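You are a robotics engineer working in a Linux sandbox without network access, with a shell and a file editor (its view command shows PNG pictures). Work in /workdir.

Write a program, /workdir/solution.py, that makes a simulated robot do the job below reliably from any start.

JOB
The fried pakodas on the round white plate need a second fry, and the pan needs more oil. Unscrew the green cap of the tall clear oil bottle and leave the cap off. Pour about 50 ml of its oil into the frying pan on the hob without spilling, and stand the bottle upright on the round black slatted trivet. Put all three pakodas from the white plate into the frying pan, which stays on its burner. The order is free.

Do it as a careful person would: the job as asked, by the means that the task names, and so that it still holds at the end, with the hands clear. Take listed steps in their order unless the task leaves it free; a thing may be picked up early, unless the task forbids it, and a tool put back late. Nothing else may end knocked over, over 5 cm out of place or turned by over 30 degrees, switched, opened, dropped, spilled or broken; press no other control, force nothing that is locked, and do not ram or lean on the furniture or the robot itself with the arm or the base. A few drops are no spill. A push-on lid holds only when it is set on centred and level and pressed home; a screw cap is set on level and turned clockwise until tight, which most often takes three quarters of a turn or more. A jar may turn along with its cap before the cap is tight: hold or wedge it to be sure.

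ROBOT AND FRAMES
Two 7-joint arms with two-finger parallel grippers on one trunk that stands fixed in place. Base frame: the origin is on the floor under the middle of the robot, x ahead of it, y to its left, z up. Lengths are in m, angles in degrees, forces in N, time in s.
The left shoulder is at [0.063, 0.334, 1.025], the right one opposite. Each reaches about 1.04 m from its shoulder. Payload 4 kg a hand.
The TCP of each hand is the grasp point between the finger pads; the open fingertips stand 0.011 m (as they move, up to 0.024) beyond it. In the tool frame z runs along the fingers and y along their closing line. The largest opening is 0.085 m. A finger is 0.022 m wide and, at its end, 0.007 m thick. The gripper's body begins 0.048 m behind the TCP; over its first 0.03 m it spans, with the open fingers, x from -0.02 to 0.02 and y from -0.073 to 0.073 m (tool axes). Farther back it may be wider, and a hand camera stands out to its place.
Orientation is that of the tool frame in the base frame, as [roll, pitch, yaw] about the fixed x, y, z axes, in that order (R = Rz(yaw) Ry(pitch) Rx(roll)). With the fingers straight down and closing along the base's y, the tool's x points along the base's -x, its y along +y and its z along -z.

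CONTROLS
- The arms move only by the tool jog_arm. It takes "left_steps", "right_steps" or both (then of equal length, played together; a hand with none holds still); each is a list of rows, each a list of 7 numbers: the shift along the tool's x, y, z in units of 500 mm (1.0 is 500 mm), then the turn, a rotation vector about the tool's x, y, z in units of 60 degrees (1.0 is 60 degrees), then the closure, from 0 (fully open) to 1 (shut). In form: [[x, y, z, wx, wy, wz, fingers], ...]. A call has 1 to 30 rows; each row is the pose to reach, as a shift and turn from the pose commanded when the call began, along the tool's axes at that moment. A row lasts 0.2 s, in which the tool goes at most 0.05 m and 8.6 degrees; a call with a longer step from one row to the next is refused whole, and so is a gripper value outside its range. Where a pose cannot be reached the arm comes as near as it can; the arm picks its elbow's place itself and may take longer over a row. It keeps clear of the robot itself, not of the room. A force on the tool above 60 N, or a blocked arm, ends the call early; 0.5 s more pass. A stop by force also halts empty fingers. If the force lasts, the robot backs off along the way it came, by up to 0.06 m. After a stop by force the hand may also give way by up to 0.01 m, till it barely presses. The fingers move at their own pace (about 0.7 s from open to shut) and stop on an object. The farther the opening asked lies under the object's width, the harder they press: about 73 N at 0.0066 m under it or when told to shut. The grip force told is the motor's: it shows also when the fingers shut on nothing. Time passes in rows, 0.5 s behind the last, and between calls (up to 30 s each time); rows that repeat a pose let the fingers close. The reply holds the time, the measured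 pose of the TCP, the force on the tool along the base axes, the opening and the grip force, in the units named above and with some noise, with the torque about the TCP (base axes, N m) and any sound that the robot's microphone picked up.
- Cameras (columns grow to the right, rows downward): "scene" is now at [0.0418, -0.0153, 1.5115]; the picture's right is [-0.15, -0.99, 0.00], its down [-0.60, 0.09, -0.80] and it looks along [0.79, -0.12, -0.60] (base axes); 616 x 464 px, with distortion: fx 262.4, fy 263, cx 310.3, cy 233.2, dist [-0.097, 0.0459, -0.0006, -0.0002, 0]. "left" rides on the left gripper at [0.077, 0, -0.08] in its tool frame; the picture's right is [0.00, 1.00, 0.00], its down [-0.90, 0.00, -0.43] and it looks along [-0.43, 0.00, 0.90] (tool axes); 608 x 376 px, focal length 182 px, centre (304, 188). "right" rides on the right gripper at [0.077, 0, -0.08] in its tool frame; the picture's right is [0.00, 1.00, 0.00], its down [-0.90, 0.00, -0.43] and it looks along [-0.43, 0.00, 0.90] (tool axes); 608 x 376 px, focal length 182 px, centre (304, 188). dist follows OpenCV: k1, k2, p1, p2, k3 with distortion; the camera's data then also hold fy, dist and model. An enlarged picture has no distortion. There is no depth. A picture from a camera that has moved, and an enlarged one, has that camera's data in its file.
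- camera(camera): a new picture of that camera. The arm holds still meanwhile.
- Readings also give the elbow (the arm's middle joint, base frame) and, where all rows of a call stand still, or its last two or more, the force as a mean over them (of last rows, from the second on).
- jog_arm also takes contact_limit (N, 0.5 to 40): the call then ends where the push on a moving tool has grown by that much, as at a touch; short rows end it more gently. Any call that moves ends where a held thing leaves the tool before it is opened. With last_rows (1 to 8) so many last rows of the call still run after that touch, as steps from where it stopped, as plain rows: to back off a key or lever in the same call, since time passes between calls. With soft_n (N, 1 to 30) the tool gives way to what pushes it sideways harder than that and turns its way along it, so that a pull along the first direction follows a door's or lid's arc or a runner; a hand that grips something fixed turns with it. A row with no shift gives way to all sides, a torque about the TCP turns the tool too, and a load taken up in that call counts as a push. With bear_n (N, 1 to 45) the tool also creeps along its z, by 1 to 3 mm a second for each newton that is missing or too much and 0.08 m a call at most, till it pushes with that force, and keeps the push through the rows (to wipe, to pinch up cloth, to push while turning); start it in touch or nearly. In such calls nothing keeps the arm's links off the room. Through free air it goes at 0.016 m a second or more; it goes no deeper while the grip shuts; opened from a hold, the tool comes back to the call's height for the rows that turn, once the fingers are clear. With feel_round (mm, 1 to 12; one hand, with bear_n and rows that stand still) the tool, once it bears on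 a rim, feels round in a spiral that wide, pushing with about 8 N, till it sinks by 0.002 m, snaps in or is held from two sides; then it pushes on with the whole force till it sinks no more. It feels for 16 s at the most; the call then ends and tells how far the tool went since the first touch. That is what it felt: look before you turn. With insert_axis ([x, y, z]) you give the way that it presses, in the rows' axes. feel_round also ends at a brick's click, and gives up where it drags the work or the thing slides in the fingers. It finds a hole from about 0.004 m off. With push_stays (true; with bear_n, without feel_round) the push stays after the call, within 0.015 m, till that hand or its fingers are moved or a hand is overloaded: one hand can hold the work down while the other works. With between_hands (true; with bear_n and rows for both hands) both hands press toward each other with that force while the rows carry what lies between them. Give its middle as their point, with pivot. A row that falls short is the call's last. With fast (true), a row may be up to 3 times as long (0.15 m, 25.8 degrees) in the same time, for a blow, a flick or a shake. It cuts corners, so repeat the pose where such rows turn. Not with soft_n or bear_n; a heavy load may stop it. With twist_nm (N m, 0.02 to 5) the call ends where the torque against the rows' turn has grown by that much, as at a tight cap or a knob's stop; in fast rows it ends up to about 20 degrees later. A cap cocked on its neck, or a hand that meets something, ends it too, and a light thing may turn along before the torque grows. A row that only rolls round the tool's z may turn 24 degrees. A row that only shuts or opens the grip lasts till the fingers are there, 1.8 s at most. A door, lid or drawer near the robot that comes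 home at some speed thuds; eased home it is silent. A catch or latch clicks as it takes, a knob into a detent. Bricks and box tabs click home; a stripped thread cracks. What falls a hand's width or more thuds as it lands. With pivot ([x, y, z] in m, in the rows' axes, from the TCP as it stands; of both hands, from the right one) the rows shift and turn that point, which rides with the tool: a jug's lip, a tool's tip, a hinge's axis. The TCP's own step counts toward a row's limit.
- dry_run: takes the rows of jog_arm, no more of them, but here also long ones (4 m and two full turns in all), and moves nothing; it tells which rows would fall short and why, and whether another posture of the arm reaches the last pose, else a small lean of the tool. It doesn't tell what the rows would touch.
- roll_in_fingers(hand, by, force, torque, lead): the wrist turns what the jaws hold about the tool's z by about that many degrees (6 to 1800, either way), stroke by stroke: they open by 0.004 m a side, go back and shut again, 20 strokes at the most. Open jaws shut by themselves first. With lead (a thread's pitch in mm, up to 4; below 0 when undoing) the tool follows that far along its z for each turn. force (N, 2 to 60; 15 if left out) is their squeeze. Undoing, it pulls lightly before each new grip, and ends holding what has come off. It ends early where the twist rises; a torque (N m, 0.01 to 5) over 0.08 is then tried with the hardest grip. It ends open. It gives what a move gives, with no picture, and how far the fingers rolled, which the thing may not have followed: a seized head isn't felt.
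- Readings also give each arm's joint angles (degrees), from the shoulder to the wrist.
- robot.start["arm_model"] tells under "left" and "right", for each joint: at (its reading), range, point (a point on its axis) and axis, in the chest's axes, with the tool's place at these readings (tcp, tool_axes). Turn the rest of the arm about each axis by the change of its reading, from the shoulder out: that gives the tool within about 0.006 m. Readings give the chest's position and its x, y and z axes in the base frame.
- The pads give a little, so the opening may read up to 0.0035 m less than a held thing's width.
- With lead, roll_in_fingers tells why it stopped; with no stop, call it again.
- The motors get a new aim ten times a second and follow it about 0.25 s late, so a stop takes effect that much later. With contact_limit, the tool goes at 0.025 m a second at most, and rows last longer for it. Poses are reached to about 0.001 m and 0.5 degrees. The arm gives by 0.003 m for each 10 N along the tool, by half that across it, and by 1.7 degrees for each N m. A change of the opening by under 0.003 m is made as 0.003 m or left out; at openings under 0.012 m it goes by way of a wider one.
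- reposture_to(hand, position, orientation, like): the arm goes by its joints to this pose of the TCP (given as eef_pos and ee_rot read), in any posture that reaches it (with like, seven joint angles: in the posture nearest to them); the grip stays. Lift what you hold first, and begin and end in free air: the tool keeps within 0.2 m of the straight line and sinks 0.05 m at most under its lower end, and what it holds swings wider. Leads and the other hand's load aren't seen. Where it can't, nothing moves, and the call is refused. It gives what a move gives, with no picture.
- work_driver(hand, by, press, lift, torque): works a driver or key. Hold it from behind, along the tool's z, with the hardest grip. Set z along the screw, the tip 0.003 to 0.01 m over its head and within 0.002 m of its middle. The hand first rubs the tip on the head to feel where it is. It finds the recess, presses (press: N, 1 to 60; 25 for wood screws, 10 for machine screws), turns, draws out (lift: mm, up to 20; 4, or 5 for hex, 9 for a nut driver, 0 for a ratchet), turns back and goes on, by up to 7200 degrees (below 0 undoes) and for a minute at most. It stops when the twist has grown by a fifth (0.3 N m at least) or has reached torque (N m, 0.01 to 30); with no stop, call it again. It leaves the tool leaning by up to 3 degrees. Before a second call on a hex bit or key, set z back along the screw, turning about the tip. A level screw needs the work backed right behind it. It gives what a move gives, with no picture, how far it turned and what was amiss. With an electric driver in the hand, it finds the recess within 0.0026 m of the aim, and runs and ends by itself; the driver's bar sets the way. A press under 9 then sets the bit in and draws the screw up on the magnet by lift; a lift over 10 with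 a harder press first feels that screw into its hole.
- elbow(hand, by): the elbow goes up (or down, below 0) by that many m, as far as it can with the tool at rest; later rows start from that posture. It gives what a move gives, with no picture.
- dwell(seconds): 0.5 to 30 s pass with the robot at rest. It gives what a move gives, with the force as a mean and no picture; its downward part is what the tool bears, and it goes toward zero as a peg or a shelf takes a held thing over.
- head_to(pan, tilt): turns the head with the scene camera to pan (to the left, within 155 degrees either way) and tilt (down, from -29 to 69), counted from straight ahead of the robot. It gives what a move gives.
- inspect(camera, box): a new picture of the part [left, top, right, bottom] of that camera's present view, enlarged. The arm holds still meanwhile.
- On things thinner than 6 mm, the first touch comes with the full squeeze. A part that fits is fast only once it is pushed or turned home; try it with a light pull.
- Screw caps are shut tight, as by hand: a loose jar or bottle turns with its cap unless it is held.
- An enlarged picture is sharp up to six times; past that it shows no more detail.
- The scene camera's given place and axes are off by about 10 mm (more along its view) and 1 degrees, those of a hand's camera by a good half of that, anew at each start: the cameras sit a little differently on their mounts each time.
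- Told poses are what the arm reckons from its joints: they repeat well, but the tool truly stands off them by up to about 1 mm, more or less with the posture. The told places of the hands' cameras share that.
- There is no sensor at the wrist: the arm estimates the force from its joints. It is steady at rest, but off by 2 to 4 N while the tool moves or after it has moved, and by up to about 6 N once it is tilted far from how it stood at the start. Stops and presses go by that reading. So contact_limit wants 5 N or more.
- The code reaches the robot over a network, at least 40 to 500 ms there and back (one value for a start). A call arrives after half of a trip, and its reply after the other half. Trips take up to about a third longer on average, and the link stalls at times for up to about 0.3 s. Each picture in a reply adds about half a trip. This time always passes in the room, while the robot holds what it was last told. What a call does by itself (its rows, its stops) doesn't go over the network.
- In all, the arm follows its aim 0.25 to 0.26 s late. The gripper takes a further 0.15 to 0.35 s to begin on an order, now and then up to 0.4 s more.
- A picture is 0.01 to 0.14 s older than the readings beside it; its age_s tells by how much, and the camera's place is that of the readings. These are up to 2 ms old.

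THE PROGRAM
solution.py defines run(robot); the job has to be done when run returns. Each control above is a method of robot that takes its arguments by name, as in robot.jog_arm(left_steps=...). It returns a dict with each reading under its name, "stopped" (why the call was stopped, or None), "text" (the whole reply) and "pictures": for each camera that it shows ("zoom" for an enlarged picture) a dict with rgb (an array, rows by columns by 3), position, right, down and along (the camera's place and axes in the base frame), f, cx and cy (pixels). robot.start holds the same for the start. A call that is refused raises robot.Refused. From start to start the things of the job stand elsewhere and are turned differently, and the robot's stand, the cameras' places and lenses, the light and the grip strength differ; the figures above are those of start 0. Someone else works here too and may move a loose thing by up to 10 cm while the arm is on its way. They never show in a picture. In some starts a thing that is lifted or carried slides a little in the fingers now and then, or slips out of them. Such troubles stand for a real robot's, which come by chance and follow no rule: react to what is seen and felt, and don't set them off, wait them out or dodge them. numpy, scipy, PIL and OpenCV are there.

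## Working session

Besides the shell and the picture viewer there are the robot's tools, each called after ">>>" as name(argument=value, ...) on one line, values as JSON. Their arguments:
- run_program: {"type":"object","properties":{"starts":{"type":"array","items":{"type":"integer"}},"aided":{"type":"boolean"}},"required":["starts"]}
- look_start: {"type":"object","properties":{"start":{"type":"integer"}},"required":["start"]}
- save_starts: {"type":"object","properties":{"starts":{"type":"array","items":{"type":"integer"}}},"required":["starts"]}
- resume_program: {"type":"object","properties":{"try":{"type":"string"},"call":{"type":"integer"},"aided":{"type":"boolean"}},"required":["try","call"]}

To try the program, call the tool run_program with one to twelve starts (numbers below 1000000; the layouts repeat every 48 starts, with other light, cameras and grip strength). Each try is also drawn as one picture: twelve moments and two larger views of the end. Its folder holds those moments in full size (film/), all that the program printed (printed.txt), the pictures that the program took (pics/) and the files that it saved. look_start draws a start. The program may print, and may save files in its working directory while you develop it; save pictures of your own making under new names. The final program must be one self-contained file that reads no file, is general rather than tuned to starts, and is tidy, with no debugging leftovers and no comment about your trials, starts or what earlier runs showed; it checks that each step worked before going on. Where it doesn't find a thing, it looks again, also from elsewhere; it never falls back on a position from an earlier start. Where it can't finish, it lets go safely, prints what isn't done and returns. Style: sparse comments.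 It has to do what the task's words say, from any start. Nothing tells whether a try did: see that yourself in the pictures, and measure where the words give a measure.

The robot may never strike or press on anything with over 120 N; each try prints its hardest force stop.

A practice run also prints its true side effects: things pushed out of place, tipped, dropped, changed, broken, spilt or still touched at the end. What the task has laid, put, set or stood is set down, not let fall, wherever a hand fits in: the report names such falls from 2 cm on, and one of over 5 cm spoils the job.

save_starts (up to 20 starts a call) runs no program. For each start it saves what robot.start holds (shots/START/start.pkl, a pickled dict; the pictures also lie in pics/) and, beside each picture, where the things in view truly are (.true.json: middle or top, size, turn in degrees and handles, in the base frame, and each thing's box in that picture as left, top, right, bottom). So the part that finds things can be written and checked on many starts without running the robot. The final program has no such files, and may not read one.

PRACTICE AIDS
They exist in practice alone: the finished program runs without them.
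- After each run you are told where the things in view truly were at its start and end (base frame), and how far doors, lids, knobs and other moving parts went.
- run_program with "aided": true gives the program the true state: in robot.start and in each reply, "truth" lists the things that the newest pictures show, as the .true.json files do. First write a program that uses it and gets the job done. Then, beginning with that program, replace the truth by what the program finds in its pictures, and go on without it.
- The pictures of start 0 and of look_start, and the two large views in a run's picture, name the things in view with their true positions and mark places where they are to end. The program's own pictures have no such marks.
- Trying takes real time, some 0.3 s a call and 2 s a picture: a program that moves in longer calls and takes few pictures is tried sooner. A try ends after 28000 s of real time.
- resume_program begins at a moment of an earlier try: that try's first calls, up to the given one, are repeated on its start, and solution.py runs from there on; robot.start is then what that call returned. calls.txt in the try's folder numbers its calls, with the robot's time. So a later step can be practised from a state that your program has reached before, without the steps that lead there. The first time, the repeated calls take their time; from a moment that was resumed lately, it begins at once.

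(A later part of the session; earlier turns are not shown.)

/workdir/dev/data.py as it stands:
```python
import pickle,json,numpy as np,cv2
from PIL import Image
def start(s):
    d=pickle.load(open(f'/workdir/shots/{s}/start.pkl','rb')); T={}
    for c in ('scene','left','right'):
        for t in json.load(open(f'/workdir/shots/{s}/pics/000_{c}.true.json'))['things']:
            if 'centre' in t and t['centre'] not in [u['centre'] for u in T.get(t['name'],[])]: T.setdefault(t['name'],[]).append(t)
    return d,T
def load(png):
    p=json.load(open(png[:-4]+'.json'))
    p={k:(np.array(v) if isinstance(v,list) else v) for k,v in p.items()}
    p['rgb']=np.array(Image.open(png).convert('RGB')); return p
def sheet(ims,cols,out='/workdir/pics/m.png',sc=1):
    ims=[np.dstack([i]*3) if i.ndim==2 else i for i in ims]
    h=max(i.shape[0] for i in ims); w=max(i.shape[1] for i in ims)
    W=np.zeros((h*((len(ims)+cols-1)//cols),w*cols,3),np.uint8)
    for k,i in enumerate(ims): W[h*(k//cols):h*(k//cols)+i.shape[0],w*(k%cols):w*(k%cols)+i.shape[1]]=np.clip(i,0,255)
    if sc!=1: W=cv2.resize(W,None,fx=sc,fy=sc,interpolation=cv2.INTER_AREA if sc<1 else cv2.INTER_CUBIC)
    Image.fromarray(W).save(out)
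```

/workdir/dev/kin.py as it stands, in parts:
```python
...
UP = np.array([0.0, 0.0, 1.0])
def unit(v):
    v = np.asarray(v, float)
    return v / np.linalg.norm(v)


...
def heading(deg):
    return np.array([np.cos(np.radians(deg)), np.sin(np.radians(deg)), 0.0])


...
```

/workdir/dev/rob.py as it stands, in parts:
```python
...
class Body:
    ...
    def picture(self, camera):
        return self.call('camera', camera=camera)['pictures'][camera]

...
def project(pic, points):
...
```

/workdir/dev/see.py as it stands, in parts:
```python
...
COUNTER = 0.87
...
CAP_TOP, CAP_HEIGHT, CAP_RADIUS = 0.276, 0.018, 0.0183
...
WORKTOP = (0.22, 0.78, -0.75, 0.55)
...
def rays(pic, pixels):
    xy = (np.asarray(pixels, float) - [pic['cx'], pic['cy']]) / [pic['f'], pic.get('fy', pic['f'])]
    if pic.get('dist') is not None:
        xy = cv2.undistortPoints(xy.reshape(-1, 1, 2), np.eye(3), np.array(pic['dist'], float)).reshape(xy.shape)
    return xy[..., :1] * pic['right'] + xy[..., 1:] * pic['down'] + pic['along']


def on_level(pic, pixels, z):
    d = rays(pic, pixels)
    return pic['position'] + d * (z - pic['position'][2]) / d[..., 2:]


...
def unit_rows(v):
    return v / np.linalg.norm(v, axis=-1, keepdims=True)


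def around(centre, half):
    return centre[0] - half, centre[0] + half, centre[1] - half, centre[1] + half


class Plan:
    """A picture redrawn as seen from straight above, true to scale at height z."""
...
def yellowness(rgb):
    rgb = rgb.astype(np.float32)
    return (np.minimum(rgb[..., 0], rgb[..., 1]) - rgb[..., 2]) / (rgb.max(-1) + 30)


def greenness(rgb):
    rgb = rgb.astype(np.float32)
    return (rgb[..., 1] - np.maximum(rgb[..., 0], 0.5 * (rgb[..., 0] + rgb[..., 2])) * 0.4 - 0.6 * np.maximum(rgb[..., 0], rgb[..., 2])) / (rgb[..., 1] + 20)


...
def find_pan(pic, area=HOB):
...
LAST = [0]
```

```bash
cd /workdir/dev; cat > see2.py <<'E'
from scipy.optimize import least_squares


def remounted(pic, error):
    """The picture with its camera shifted (m) and turned (rad) by error, in the camera's own axes."""
    axes = np.column_stack([pic['right'], pic['down'], pic['along']])
    u, _, v = np.linalg.svd(axes)
    axes = u @ v
    right, down, along = (axes @ Rot.from_rotvec(error[3:]).as_matrix()).T
    return dict(pic, position=pic['position'] + axes @ error[:3], right=right, down=down, along=along)


def clear_of_hand(pic, points):
    """False where a hand camera's own fingers can hide these points."""
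    d = points - pic['position']
    x, y = d @ pic['right'] / (d @ pic['along']), d @ pic['down'] / (d @ pic['along'])
    return y < np.where(np.abs(x) < 0.2, 0.5, 0.08)


def shared_points(a, b):
    """Pixels of the same spots on the worktop in two pictures of a hand camera."""
    area = around((a['position'] + b['position']) / 2, 0.5)
    plans = [Plan(p, COUNTER + 0.01, area, 0.002) for p in (a, b)]
    mask = np.logical_and.reduce([plan.seen & clear_of_hand(p, plan.points) for plan, p in zip(plans, (a, b))])
    mask = cv2.erode(mask.astype(np.uint8), np.ones((15, 15), np.uint8))
    images = []
    for plan in plans:
        g = cv2.GaussianBlur(np.log(plan.grey + 20), (0, 0), 1)
        images.append(np.clip(128 + 120 * (g - cv2.GaussianBlur(g, (0, 0), 10)), 0, 255).astype(np.uint8))
    first = cv2.goodFeaturesToTrack(images[0], 150, 0.01, 8, mask=mask, blockSize=7)
    if first is None:
        return np.zeros((0, 2)), np.zeros((0, 2))
    second, ok, _ = cv2.calcOpticalFlowPyrLK(*images, first, None, winSize=(15, 15), maxLevel=3)
    back, ok_back, _ = cv2.calcOpticalFlowPyrLK(*images[::-1], second, None, winSize=(15, 15), maxLevel=3)
    good = (ok & ok_back).ravel().astype(bool) & (np.linalg.norm(back - first, axis=-1).ravel() < 0.3)
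    return [project(p, plans[0].points[0, 0] + np.c_[q[good, 0, ::-1], np.zeros(good.sum())] * 0.002)
            for p, q in ((a, first), (b, second))]


def mount_error(pics):
    """How a hand camera truly sits, such that its rays to the same spots meet."""
    pairs = [(i, j, *shared_points(pics[i], pics[j])) for i in range(len(pics)) for j in range(i)]
    prior = np.r_[[0.004] * 3, [0.007] * 3]

    def misses(x):
        fixed = [remounted(p, x * prior) for p in pics]
        out = [0.3 * x]
        for i, j, u, v in pairs:
            a, b = unit_rows(rays(fixed[i], u)), unit_rows(rays(fixed[j], v))
            base = unit(fixed[j]['position'] - fixed[i]['position'])
            out.append(np.sum(unit_rows(np.cross(base, a)) * b, -1) / 0.002)
        return np.concatenate(out)

    fit = least_squares(misses, np.zeros(6), loss='soft_l1')
    fit = least_squares(misses, fit.x, loss='cauchy')
    return fit.x * prior, int((np.abs(fit.fun) < 1).sum())


def blobs(mask):
    count, labels, stats, _ = cv2.connectedComponentsWithStats(mask.astype(np.uint8))
    h, w = mask.shape
    for k in range(1, count):
        x, y, dx, dy, area = stats[k]
        if area >= 6 and x > 0 and y > 0 and x + dx < w and y + dy < h:
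            rows, cols = np.nonzero(labels[y:y + dy, x:x + dx] == k)
            corners = [np.c_[cols + x + i, rows + y + j] for i in (0.15, 0.85) for j in (0.15, 0.85)]
            yield cv2.convexHull(np.vstack(corners).astype(np.float32))[:, 0], area


def middle(outline):
    m = cv2.moments(cv2.convexHull(outline.astype(np.float32)))
    return np.array([m['m10'], m['m01']]) / m['m00'], m['m00']


def find_cap(pic, top=COUNTER + CAP_TOP, area=WORKTOP):
    """The middle of the green cap's top, from the outline of the cap and the ring under it."""
    circle = np.array([heading(a) for a in range(0, 360, 10)])
    shape = np.vstack([circle * CAP_RADIUS, circle * (CAP_RADIUS - 0.001) - 0.025 * UP])
    green = greenness(cv2.GaussianBlur(pic['rgb'], (0, 0), 0.8)) > 0.1
    best, found = 0.5, None
    for outline, filled in blobs(cv2.morphologyEx(green.astype(np.uint8), cv2.MORPH_CLOSE, np.ones((3, 3), np.uint8))):
        centre, size = middle(outline)
        p = on_level(pic, centre, top - 0.012)
        if (p - pic['position']) @ pic['along'] < 0.05 or not (area[0] < p[0] < area[1] and area[2] < p[1] < area[3]):
            continue
        cap = p + 0.012 * UP
        for _ in range(3):
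            expected, expected_size = middle(project(pic, cap + shape))
            cap = cap + p - on_level(pic, expected, p[2])
        misfit = abs(np.log(size / expected_size)) + max(0, 0.85 - filled / size)
        if misfit < best:
            best, found = misfit, cap
    LAST[0] = best
    return found


def find_pakodas(pic, z, area):
    """Golden lumps of a pakoda's size with their middles at height z: middle and outline of each."""
    plan = Plan(pic, z, area, 0.0008)
    gold = (yellowness(cv2.GaussianBlur(plan.rgb, (0, 0), 1.5)) > 0.09) & (plan.grey > 70)
    kernel = cv2.getStructuringElement(cv2.MORPH_ELLIPSE, (9, 9))
    gold = cv2.morphologyEx(cv2.morphologyEx(gold.astype(np.uint8), cv2.MORPH_CLOSE, kernel), cv2.MORPH_OPEN, kernel)
    found = []
    for outline, filled in blobs(gold):
        centre, size = middle(outline)
        sides = np.array(cv2.minAreaRect(outline)[1]) * plan.cell
        if 0.02 < sides.min() and sides.max() < 0.06 and filled > 0.8 * size:
            found.append((plan.points[0, 0] + np.r_[centre[::-1] - 0.5, 0] * plan.cell, (outline - centre)[:, ::-1] * plan.cell))
    return found
E
cat > t3.py <<'E'
from data import *
for f in ('kin.py','rob.py','see.py','see2.py'): exec(open(f).read())
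import glob,time
np.set_printoptions(precision=1,suppress=True,linewidth=170)
for s in (2,14,24,30):
    d,T=start(s)
    pan=np.array(T['frying pan'][0]['centre'])+[0.034,0.076,0]
    for hand in ('left','right'):
        pics=[load(f) for f in sorted(glob.glob(f'/workdir/runs/013_start{s}/pics/*_{hand}.png'))]
        t=time.time()
        for sel in (pics,[pics[0],pics[3],pics[4],pics[5]]):
            e,n=mount_error(sel); print(s,hand,e[:3]*1000,np.degrees(e[3:]),n,round(time.time()-t,1))
        out=[]
        for p in pics:
            p=remounted(p,e)
            if hand=='right':
                c=find_cap(p); out.append(None if c is None else (c[:2]-T['lid'][0]['centre'][:2])*1000)
            else:
                K=find_pakodas(p,0.889,around(T['pakoda'][0]['centre'],0.13))
                out.append(np.array([(k[0][:2]-min([t['centre'] for t in T['pakoda']],key=lambda c:np.linalg.norm(c-k[0]))[:2])*1000 for k in K]).mean(0)); out.append(len(K))
        print('  ',*out)
        c=find_pan(p); print('   pan',None if c is None else (c-pan)[:2]*1000)
E
python3 t3.py
```

```text
2 left [-0.4  4.1 -0.4] [-0.2 -0.3  0.2] 349 1.4
2 left [ 0.   3.1 -1. ] [-0.3 -0.4  0.1] 94 2.0
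   [-3.8 -0.3] 3 [-3.2  0.4] 3 [-3.1 -0.8] 3 [-2.7 -0.3] 3 [-2.1  0.3] 3 [-1.  -0.5] 3
   pan [-2.6  0.6]
2 right [1.6 5.5 6.2] [-0.1 -0.4  0.5] 381 1.7
2 right [2.1 3.1 6.3] [-0.4 -0.5  0.5] 97 2.2
   [ 3.6 -0.7] [2.5 5.9] None None None [-0.1  2.9]
   pan [-1.1  0.8]
14 left [-1.6  8.5 -1.5] [ 0.3  0.2 -0.1] 320 1.5
14 left [-1.5  7.2 -1.3] [ 0.2  0.1 -0. ] 78 2.2
   [-1.5 -2.7] 3 [-2.  -1.2] 3 [-1.9 -1.5] 3 [-1.2 -1.3] 3 [-1.1 -0.4] 3 [-0.5 -1.3] 3
   pan [-1.5 -1.5]
14 right [ 4.6 -0.9 -7.1] [-0.4 -0.6  0.5] 208 1.7
14 right [ 6.2 -0.5 -6.8] [-0.3 -0.7  0.5] 74 2.4
   [ 1.5 -0.3] [-0.5  1.8] [-0.1  1.5] [ 1.1 -0.4] [ 0.  -1.1] [4.6 0.9]
   pan [ 1.5 -0.1]
24 left [-9.5 -4.   6. ] [ 0.6 -0.   0.2] 448 1.7
24 left [-9.1 -2.4  5.3] [0.7 0.  0.1] 121 2.5
   [0.5 0.4] 3 [1.3 0.9] 3 [0.5 0.9] 3 [0.6 0.9] 3 [0.6 0.7] 3 [0.5 0.2] 3
   pan [ 2. -0.]
24 right [-5.   1.7 -5.5] [-0.3 -0.3  0.4] 218 1.7
24 right [-4.   1.1 -5.5] [-0.4 -0.4  0.3] 93 2.4
   [ 3. -2.] [0.9 1.4] [0.9 1. ] [0.4 0.2] [-0.2  0.2] [-0.4 -0.1]
   pan [0.7 1. ]
30 left [ 3.1 -1.5  1.4] [-0.4 -0.4  0.2] 459 1.7
30 left [ 3.1 -1.2  1.3] [-0.3 -0.4  0.2] 125 2.4
   [-0.8 -1. ] 3 [-1.1  0.4] 3 [-0.4 -0.2] 3 [-0.3 -0.4] 3 [-0.4 -0.1] 3 [-0.2 -0.8] 3
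   pan [ 0.4 -0.7]
30 right [  2.4   4.5 -67.3] [-0.3  0.7 -0.7] 730 1.7
30 right [ 17.2 -30.3   4.3] [-0.9 -0.5  0.8] 342 2.5
   [-29.9   5.2] [-34.9   9.4] None None None None
   pan None
```

```bash
cd /workdir/dev; cat > a_geo.py <<'E'
"""Put three pakodas in the pan, uncap the oil bottle, pour 50 ml and stand the bottle on the trivet.

The left hand moves the pakodas and holds the bottle; the right hand works the cap and watches.
"""
import cv2
import numpy as np
from scipy.optimize import least_squares
from scipy.spatial.transform import Rotation as Rot

UP = np.array([0.0, 0.0, 1.0])
OPEN = 0.085

# Heights and sizes (m)
COUNTER = 0.87
GRATE = COUNTER + 0.046
BOTTLE_HEIGHT, BOTTLE_HALF, MOUTH_RADIUS = 0.273, 0.0395, 0.0135
CAP_TOP, CAP_HEIGHT, CAP_RADIUS = 0.276, 0.018, 0.0183
TRIVET_TOP, TRIVET_RADIUS, SLAT_PITCH = COUNTER + 0.018, 0.09, 0.0205
PLATE_RIM, PLATE_FLOOR, PLATE_RADIUS = COUNTER + 0.02, COUNTER + 0.006, 0.1
PAN_RIM, PAN_FLOOR, PAN_RADIUS = COUNTER + 0.091, COUNTER + 0.05, 0.101
PAKODA_HALF = 0.0125

# Where to search: x from, x to, y from, y to
WORKTOP = (0.2, 0.8, -0.8, 0.55)
HOB = (0.6, 1.1, -0.4, 0.3)


class Unfinished(Exception):
    pass


# ---------------------------------------------------------------- geometry

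def unit(v):
    v = np.asarray(v, float)
    return v / np.linalg.norm(v, axis=-1, keepdims=True)


def turn(axis, deg):
    x, y, z = axis / np.linalg.norm(axis)
    k = np.array([[0, -z, y], [z, 0, -x], [-y, x, 0]])
    a = np.radians(deg)
    return np.eye(3) + np.sin(a) * k + (1 - np.cos(a)) * k @ k


def heading(deg):
    return np.array([np.cos(np.radians(deg)), np.sin(np.radians(deg)), 0.0])


def bearing(v):
    return np.degrees(np.arctan2(v[1], v[0]))


def wrap(deg, period=360):
    return (deg + period / 2) % period - period / 2


def at_height(p, z):
    return np.array([p[0], p[1], z])


def apart(a, b):
    return np.linalg.norm((np.asarray(a) - b)[..., :2], axis=-1)


def around(p, half):
    return p[0] - half, p[0] + half, p[1] - half, p[1] + half


def tool_axes(yaw, pitch, roll=0.0):
    """Fingers toward yaw and pitch degrees below level; at roll 0 the camera is on the upper side."""
    z = heading(yaw) * np.cos(np.radians(pitch)) - UP * np.sin(np.radians(pitch))
    y = heading(yaw - 90)
    return np.column_stack([np.cross(y, z), y, z]) @ turn(UP, roll)


def fingertip(width):
    """How far the fingertips stand beyond the TCP at this opening."""
    return np.sqrt(0.057 ** 2 - (width / 2 - 0.005) ** 2) - 0.033


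class Chain:
    def __init__(self, model, chest, chest_axes):
        axes = np.array(chest_axes, float).T
        self.at = np.array(model['at'], float)
        low, high = np.array(model['range'], float).T
        self.low, self.high = low + [6, 6, 6, 22, 6, 4, 6], high - [6, 6, 6, 5, 6, 4, 6]
        self.point = np.array(model['point']) @ axes.T + chest
        self.axis = np.array(model['axis']) @ axes.T
        self.tcp = axes @ model['tcp'] + chest
        self.axes = axes @ np.array(model['tool_axes']).T
        self.shoulder = self.point[1]

    def forward(self, q):
        R, t, points, axes = np.eye(3), np.zeros(3), [], []
        for p, a, change in zip(self.point, self.axis, q - self.at):
            points.append(R @ p + t)
            axes.append(R @ a)
            step = turn(a, change)
            t = t + R @ (p - step @ p)
            R = R @ step
        return R @ self.tcp + t, R @ self.axes, np.array(points), np.array(axes)

    def posture(self, pos, R):
        """Joint angles for this pose with the elbow up and a margin to every limit, or None."""
        wrist = pos - R[:, 2] * np.linalg.norm(self.tcp - self.point[5]) - self.shoulder
        if not 0.25 < np.linalg.norm(wrist) < 0.73:
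            return None
        steep = R[2, 2] < -0.5
        q = np.array([bearing(wrist) * self.axis[0, 2], 30, 0, 90, 0, 70 if steep else -60, 0])
        for i in range(70):
            p, Q, points, axes = self.forward(q)
            miss = np.r_[pos - p, 0.3 * Rot.from_matrix(R @ Q.T).as_rotvec()]
            if i > 20 and np.linalg.norm(miss) < 5e-4:
                return q
            J = np.vstack([np.cross(axes, p - points).T, 0.3 * axes.T])
            inverse = J.T @ np.linalg.inv(J @ J.T + 1e-4 * np.eye(6))
            step = np.degrees(inverse @ miss)
            if i < 20:
                step -= 0.4 * q[2] * (np.eye(7) - inverse @ J)[:, 2]
            q = np.clip(q + step / max(1, np.abs(step).max() / 20), self.low, self.high)
        return None


E
cat > b_see.py <<'E'
# ---------------------------------------------------------------- pictures

def project(pic, points):
    d = np.asarray(points, float) - pic['position']
    z = np.maximum(d @ pic['along'], 1e-3)
    x, y = d @ pic['right'] / z, d @ pic['down'] / z
    if pic.get('dist') is not None:
        k1, k2, p1, p2, k3 = pic['dist']
        r = x * x + y * y
        s = 1 + r * (k1 + r * (k2 + r * k3))
        x, y = x * s + 2 * p1 * x * y + p2 * (r + 2 * x * x), y * s + p1 * (r + 2 * y * y) + 2 * p2 * x * y
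    return np.stack([pic['cx'] + pic['f'] * x, pic['cy'] + pic.get('fy', pic['f']) * y], -1)


def rays(pic, pixels):
    xy = (np.asarray(pixels, float) - [pic['cx'], pic['cy']]) / [pic['f'], pic.get('fy', pic['f'])]
    if pic.get('dist') is not None:
        xy = cv2.undistortPoints(xy.reshape(-1, 1, 2), np.eye(3), np.array(pic['dist'], float)).reshape(xy.shape)
    return unit(xy[..., :1] * pic['right'] + xy[..., 1:] * pic['down'] + pic['along'])


def on_level(pic, pixels, z):
    d = rays(pic, pixels)
    return pic['position'] + d * (z - pic['position'][2]) / d[..., 2:]


def sample(pic, points):
    """The colours at a grid of points in the room, and which of the points lie in the picture."""
    uv = (project(pic, points) - 0.5).astype(np.float32)
    h, w = pic['rgb'].shape[:2]
    seen = (unit(points - pic['position']) @ pic['along'] > 0.35) & (uv >= 0).all(-1) & (uv <= [w - 1, h - 1]).all(-1)
    uv[~seen] = 0
    rgb = cv2.remap(pic['rgb'].astype(np.float32), uv[..., 0], uv[..., 1], cv2.INTER_LINEAR)
    return rgb * seen[..., None], seen


def clear_of_hand(pic, points):
    """False where a hand camera's own open fingers can hide these points."""
    d = points - pic['position']
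    z = np.maximum(d @ pic['along'], 1e-3)
    return d @ pic['down'] / z < np.where(np.abs(d @ pic['right'] / z) < 0.2, 0.5, 0.08)


class Plan:
    """A picture redrawn as seen from straight above, true to scale at height z."""

    def __init__(self, pic, z, area, cell=0.002):
        x, y = np.meshgrid(np.arange(area[0], area[1], cell), np.arange(area[2], area[3], cell), indexing='ij')
        self.points = np.stack([x, y, np.full_like(x, z)], -1)
        self.cell = cell
        self.rgb, self.seen = sample(pic, self.points)
        self.grey = self.rgb.mean(-1)

    def offsets(self, radius):
        n = int(radius / self.cell) + 1
        g = np.arange(-n, n + 1) * self.cell
        return np.meshgrid(g, g, indexing='ij')

    def ring(self, inner, outer):
        r = np.hypot(*self.offsets(outer))
        return np.clip((outer - r) / self.cell + 0.5, 0, 1) * np.clip((r - inner) / self.cell + 0.5, 0, 1)

    def mean_over(self, image, inner, outer):
        k = self.ring(inner, outer)
        return correlate(image, k / k.sum())

    def peak(self, score, least):
        i, j = np.unravel_index(np.argmax(score), score.shape)
        if not score[i, j] >= least:
            return None
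        near = np.s_[max(i - 2, 0):i + 3, max(j - 2, 0):j + 3]
        weight = np.clip(score[near] - 0.85 * score[i, j], 0, None)[..., None]
        return (self.points[near] * weight).sum((0, 1)) / weight.sum()


def correlate(image, kernel):
    return cv2.filter2D(image.astype(np.float32), -1, kernel.astype(np.float32), borderType=cv2.BORDER_CONSTANT)


def morph(mask, operation, size):
    return cv2.morphologyEx(mask.astype(np.uint8), operation, cv2.getStructuringElement(cv2.MORPH_ELLIPSE, (size, size)))


def blobs(mask):
    """The convex outline and the pixel count of each patch that is wholly in the picture."""
    count, labels, stats, _ = cv2.connectedComponentsWithStats(mask.astype(np.uint8))
    h, w = mask.shape
    for k in range(1, count):
        x, y, dx, dy, filled = stats[k]
        if filled >= 6 and x > 0 and y > 0 and x + dx < w and y + dy < h:
            rows, cols = np.nonzero(labels[y:y + dy, x:x + dx] == k)
            corners = [np.c_[cols + x + i, rows + y + j] for i in (0.15, 0.85) for j in (0.15, 0.85)]
            yield cv2.convexHull(np.vstack(corners).astype(np.float32))[:, 0], filled


def middle(outline):
    m = cv2.moments(cv2.convexHull(outline.astype(np.float32)))
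    return np.array([m['m10'], m['m01']]) / m['m00'], m['m00']


def yellowness(rgb):
    return (np.minimum(rgb[..., 0], rgb[..., 1]) - rgb[..., 2]) / (rgb.max(-1) + 30)


def greenness(rgb):
    r, g, b = np.moveaxis(rgb, -1, 0)
    return (g - np.maximum(r, 0.2 * r + 0.8 * b)) / (g + 20)


# ---------------------------------------------------------------- hand camera mounts

def remounted(pic, error):
    """The picture with its camera shifted (m) and turned (rad) by error, in the camera's own axes."""
    u, _, v = np.linalg.svd(np.column_stack([pic['right'], pic['down'], pic['along']]))
    right, down, along = (u @ v @ Rot.from_rotvec(error[3:]).as_matrix()).T
    return dict(pic, position=pic['position'] + u @ v @ error[:3], right=right, down=down, along=along)


def shared_points(a, b):
    """The pixels of the same spots on the worktop in two pictures of a hand camera."""
    plans = [Plan(p, COUNTER + 0.01, around((a['position'] + b['position']) / 2, 0.5)) for p in (a, b)]
    mask = np.logical_and.reduce([plan.seen & clear_of_hand(p, plan.points) for plan, p in zip(plans, (a, b))])
    images = []
    for plan in plans:
        g = cv2.GaussianBlur(np.log(plan.grey + 20), (0, 0), 1)
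        images.append(np.clip(128 + 120 * (g - cv2.GaussianBlur(g, (0, 0), 10)), 0, 255).astype(np.uint8))
    first = cv2.goodFeaturesToTrack(images[0], 150, 0.01, 8, mask=morph(mask, cv2.MORPH_ERODE, 17), blockSize=7)
    if first is None:
        return np.zeros((0, 2)), np.zeros((0, 2))
    second, ok, _ = cv2.calcOpticalFlowPyrLK(*images, first, None, winSize=(15, 15), maxLevel=3)
    back, ok_back, _ = cv2.calcOpticalFlowPyrLK(*images[::-1], second, None, winSize=(15, 15), maxLevel=3)
    good = (ok & ok_back).ravel().astype(bool) & (np.linalg.norm(back - first, axis=-1).ravel() < 0.3)
    origin, cell = plans[0].points[0, 0], plans[0].cell
    return [project(p, origin + np.c_[q[good, 0, ::-1], np.zeros(good.sum())] * cell) for p, q in ((a, first), (b, second))]


def mount_error(pics):
    """How a hand camera truly sits: such that its rays to the same spots meet."""
    pairs = [(i, j, *shared_points(pics[i], pics[j])) for i in range(len(pics)) for j in range(i)]
    likely = np.r_[[0.004] * 3, [0.007] * 3]

    def misses(x):
        fixed = [remounted(p, x * likely) for p in pics]
        out = [0.3 * x]
        for i, j, u, v in pairs:
            across = np.cross(fixed[j]['position'] - fixed[i]['position'], rays(fixed[i], u))
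            out.append(np.sum(unit(across) * rays(fixed[j], v), -1) / 0.002)
        return np.concatenate(out)

    x = np.zeros(6)
    for loss in ('soft_l1', 'cauchy'):
        x = least_squares(misses, x, loss=loss, bounds=(-4, 4)).x
    return x * likely


# ---------------------------------------------------------------- finding things

def find_trivet(pic, area=WORKTOP):
    plan = Plan(pic, TRIVET_TOP, area)
    g = np.log(plan.grey + 15)
    g = np.clip(g - cv2.GaussianBlur(g, (0, 0), 8), -0.5, 0.5)
    radius = TRIVET_RADIUS - 0.002
    disc = plan.ring(-1, radius)
    x, y = plan.offsets(radius)
    best = np.zeros_like(g)
    for a in np.radians(np.arange(0, 180, 4)):
        k = np.where(np.hypot(x, y) > radius - 0.007, 1, np.cos(2 * np.pi * (x * np.cos(a) + y * np.sin(a)) / SLAT_PITCH))
        k = disc * (k - (k * disc).sum() / disc.sum())
        best = np.maximum(best, correlate(g, k / np.sqrt((k * k).sum() * disc.sum())))
    return plan.peak(best / np.sqrt(np.maximum(plan.mean_over(g * g, -1, radius), 1e-3)), 0.55)


def find_pan(pic, area=HOB):
    plan = Plan(pic, PAN_RIM, area)
    g = np.log(plan.grey + 15)
    ridge = np.clip((g - cv2.morphologyEx(g, cv2.MORPH_OPEN, np.ones((9, 9), np.uint8))) / 0.4, 0, 1)
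    rim = plan.mean_over(ridge, PAN_RADIUS - 0.002, PAN_RADIUS + 0.002) - plan.mean_over(ridge, 0.07, PAN_RADIUS - 0.01)
    return plan.peak(rim, 0.4)


def find_plate(pic, area=WORKTOP):
    plan = Plan(pic, PLATE_RIM, area)
    white = np.clip((plan.rgb.min(-1) - 90) / 60, 0, 1)
    inside = plan.mean_over(white, PLATE_RADIUS - 0.015, PLATE_RADIUS)
    return plan.peak(inside - plan.mean_over(white, PLATE_RADIUS, PLATE_RADIUS + 0.015), 0.6)


def find_green(pic, top, bottom, area):
    """Where a green cylinder as wide as the cap stands that reaches from bottom to top: its top's middle."""
    circle = np.array([heading(a) for a in range(0, 360, 10)]) * CAP_RADIUS
    half = (top - bottom) / 2
    shape = np.vstack([circle, circle * 0.96 - 2 * half * UP])
    green = greenness(cv2.GaussianBlur(pic['rgb'].astype(np.float32), (0, 0), 0.8)) > 0.1
    best, found = 0.5, None
    for outline, _ in blobs(morph(green, cv2.MORPH_CLOSE, 5)):
        centre, size = middle(outline)
        p = on_level(pic, centre, top - half)
        if (p - pic['position']) @ pic['along'] < 0.05 or not (area[0] < p[0] < area[1] and area[2] < p[1] < area[3]):
            continue
        guess = p + half * UP
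        for _ in range(3):
            expected, expected_size = middle(project(pic, guess + shape))
            guess = guess + p - on_level(pic, expected, p[2])
        if abs(np.log(size / expected_size)) < best:
            best, found = abs(np.log(size / expected_size)), guess
    return found


def find_cap(pic, area=WORKTOP):
    return find_green(pic, COUNTER + CAP_TOP, COUNTER + CAP_TOP - 0.025, area)


def find_pakodas(pic, z, area):
    """The middles of golden lumps of a pakoda's size, taken to lie at height z."""
    plan = Plan(pic, z, area, 0.001)
    gold = (yellowness(cv2.GaussianBlur(plan.rgb, (0, 0), 1.2)) > 0.09) & (plan.grey > 70)
    found = []
    for outline, filled in blobs(morph(morph(gold, cv2.MORPH_CLOSE, 7), cv2.MORPH_OPEN, 9)):
        centre, size = middle(outline)
        sides = np.array(cv2.minAreaRect(outline)[1]) * plan.cell
        if 0.02 < sides.min() and sides.max() < 0.06 and filled > 0.8 * size:
            found.append(plan.points[0, 0] + np.r_[centre[::-1] - 0.5, 0] * plan.cell)
    return found


def bare_worktop(pics, bottle, trivet):
    """Points on the worktop, and how far the bare surface reaches round each."""
    plans = [Plan(p, COUNTER, WORKTOP, 0.005) for p in pics]
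    points = plans[0].points
    beside = (apart(points, bottle) > 0.06) & (apart(points, bottle) < 0.12)
    bare = apart(points, bottle) < 0.06
    for pic, plan in zip(pics, plans):
        seen = plan.seen & clear_of_hand(pic, points)
        if (seen & beside).sum() > 100:
            grey = cv2.medianBlur(plan.grey, 3)
            bare |= seen & (grey < 1.6 * np.percentile(grey[seen & beside], 30) + 12)
    bare &= apart(points, trivet) > TRIVET_RADIUS
    labels = cv2.connectedComponents(morph(bare, cv2.MORPH_OPEN, 7))[1]
    bare = labels == labels.flat[np.argmin(apart(points, bottle))]
    room = cv2.distanceTransform(np.pad(bare, 1).astype(np.uint8), cv2.DIST_L2, 5)[1:-1, 1:-1] * plans[0].cell
    return points[::2, ::2].reshape(-1, 3), room[::2, ::2].ravel()


E
cat > t4.py <<'E'
from data import *
for f in ('a_geo.py','b_see.py'): exec(open(f).read())
import glob,time
np.set_printoptions(precision=0,suppress=True,linewidth=170)
d,T=start(0)
C={h:Chain(d['arm_model'][h],np.array(d['chest position']),d['chest axes']) for h in ('left','right')}
print([round(fingertip(w),4) for w in (0.085,0.06,0.036,0.01,0)])
for yaw in (180,120,60,0): print('cal',C['right'].posture(np.array([0.42,-0.45,1.22]),tool_axes(-18,90,yaw*-1)), C['left'].posture(np.array([0.45,0.25,1.18]),tool_axes(-12,90,yaw)))
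for S in ([0.35,-0.37],[0.41,-0.21],[0.5,-0.22],[0.5,-0.5],[0.45,-0.53]):
    for yaw in (-50,-60,-70,-80,-90):
        R=tool_axes(yaw,0); print(S,yaw,[C['left'].posture(np.r_[S,z]-k*R[:,2],R) for k,z in ((0,0.97),(0.16,1.03))])
ims=[]
for s in (2,14,24):
    d,T=start(s)
    pics=[load(f) for f in sorted(glob.glob(f'/workdir/runs/013_start{s}/pics/*_right.png'))][1:]
    tr=find_trivet(pics[-1]); print(tr*1000)
    P,room=bare_worktop(pics,np.array(T['lid'][0]['centre']),tr)
    ims.append(cv2.resize(np.clip(room.reshape(60,-1)*2500,0,255),None,fx=4,fy=4,interpolation=0))
    ims.append(Plan(pics[2],COUNTER,WORKTOP,0.0025).rgb)
sheet(ims,2)
E
python3 t4.py
```

```text
[np.float64(0.0099), np.float64(0.0182), np.float64(0.0225), np.float64(0.024), np.float64(0.0238)]
cal None None
cal [-19.  11.  -0.  62.   0. 107. 121.] [ 11.  12.  -0.  68.   0. 100. 121.]
cal [-19.  11.  -0.  62.   0. 107.  61.] [ 11.  12.  -0.  68.   0. 100.  61.]
cal [-19.  11.   0.  62.  -0. 107.   1.] [ 11.  12.   0.  68.  -0. 100.   1.]
[0.35, -0.37] -50 [array([ 79.,  56.,   0., 101., -31., -70.,  11.]), array([ 92.,  42.,   0., 127., -42., -82.,   7.])]
[0.35, -0.37] -60 [array([ 72.,  55.,   0., 105., -13., -71.,   4.]), array([ 79.,  41.,   0., 135., -19., -86.,   1.])]
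[0.35, -0.37] -70 [array([ 66.,  55.,   0., 106.,   5., -71.,  -2.]), array([ 63.,  41.,   0., 137.,   7., -87.,  -0.])]
[0.35, -0.37] -80 [array([ 59.,  55.,   0., 103.,  22., -70.,  -8.]), array([ 48.,  41.,  -0., 132.,  32., -84.,  -4.])]
[0.35, -0.37] -90 [array([ 53.,  57.,   0.,  98.,  40., -70., -16.]), array([ 38.,  43.,  -0., 122.,  53., -80., -12.])]
[0.41, -0.21] -50 [array([ 63.,  52.,   0., 127., -13., -89.,   0.]), None]
[0.41, -0.21] -60 [array([ 54.,  52.,   0., 127.,   6., -89.,  -0.]), None]
[0.41, -0.21] -70 [array([ 45.,  52.,   0., 125.,  25., -87.,  -1.]), None]
[0.41, -0.21] -80 [array([ 38.,  52.,   0., 119.,  42., -84.,  -6.]), array([ 16.,  41.,  -0., 138.,  64., -89.,  -1.])]
[0.41, -0.21] -90 [array([ 33.,  54.,   0., 112.,  58., -82., -13.]), array([ 11.,  42.,  -0., 124.,  79., -87., -13.])]
[0.5, -0.22] -50 [array([ 52.,  53.,   0., 116.,  -2., -79.,   0.]), None]
[0.5, -0.22] -60 [array([ 44.,  53.,   0., 115.,  16., -79.,  -3.]), None]
[0.5, -0.22] -70 [array([ 38.,  54.,   0., 111.,  33., -77.,  -8.]), array([ 21.,  41.,  -0., 135.,  49., -87.,  -4.])]
[0.5, -0.22] -80 [array([ 32.,  55.,   0., 104.,  50., -76., -16.]), array([ 13.,  43.,  -0., 122.,  67., -84., -14.])]
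[0.5, -0.22] -90 [array([ 28.,  58.,  -0.,  95.,  64., -77., -25.]), array([ 10.,  47.,  -0., 107.,  81., -85., -26.])]
[0.5, -0.5] -50 [array([ 68.,  70.,   0.,  59., -27., -42.,  21.]), array([ 73.,  50.,   0.,  98., -27., -61.,  14.])]
[0.5, -0.5] -60 [array([ 63.,  69.,   0.,  62.,  -5., -41.,   3.]), array([ 64.,  49.,   0., 102.,  -5., -60.,   2.])]
[0.5, -0.5] -70 [array([ 58.,  69.,  -0.,  61.,  18., -42., -14.]), array([ 54.,  49.,  -0., 100.,  18., -61.,  -9.])]
[0.5, -0.5] -80 [array([ 54.,  72.,  -0.,  55.,  40., -44., -31.]), array([ 46.,  52.,  -0.,  93.,  40., -61., -22.])]
[0.5, -0.5] -90 [array([ 50.,  76.,  -0.,  44.,  60., -48., -49.]), array([ 39.,  57.,  -0.,  80.,  60., -64., -37.])]
[0.45, -0.53] -50 [array([ 73.,  72.,   0.,  55., -35., -42.,  27.]), array([ 80.,  51.,   0.,  94., -35., -60.,  19.])]
[0.45, -0.53] -60 [array([ 68.,  70.,   0.,  60., -13., -40.,  10.]), array([ 71.,  49.,   0., 100., -13., -60.,   6.])]
[0.45, -0.53] -70 [array([ 63.,  70.,  -0.,  60.,  10., -40.,  -8.]), array([ 61.,  49.,  -0., 100.,  10., -60.,  -5.])]
[0.45, -0.53] -80 [array([ 59.,  71.,  -0.,  56.,  33., -42., -26.]), array([ 52.,  51.,  -0.,  95.,  33., -60., -18.])]
[0.45, -0.53] -90 [array([ 55.,  75.,  -0.,  46.,  54., -46., -44.]), array([ 45.,  55.,  -0.,  84.,  53., -62., -32.])]
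[518.  28. 888.]Traceback (most recent call last):
  File "/workdir/dev/t4.py", line 18, in <module>
    ims.append(cv2.resize(np.clip(room.reshape(60,-1)*2500,0,255),None,fx=4,fy=4,interpolation=0))
                                  ~~~~~~~~~~~~^^^^^^^
ValueError: cannot reshape array of size 8235 into shape (60,newaxis)
```

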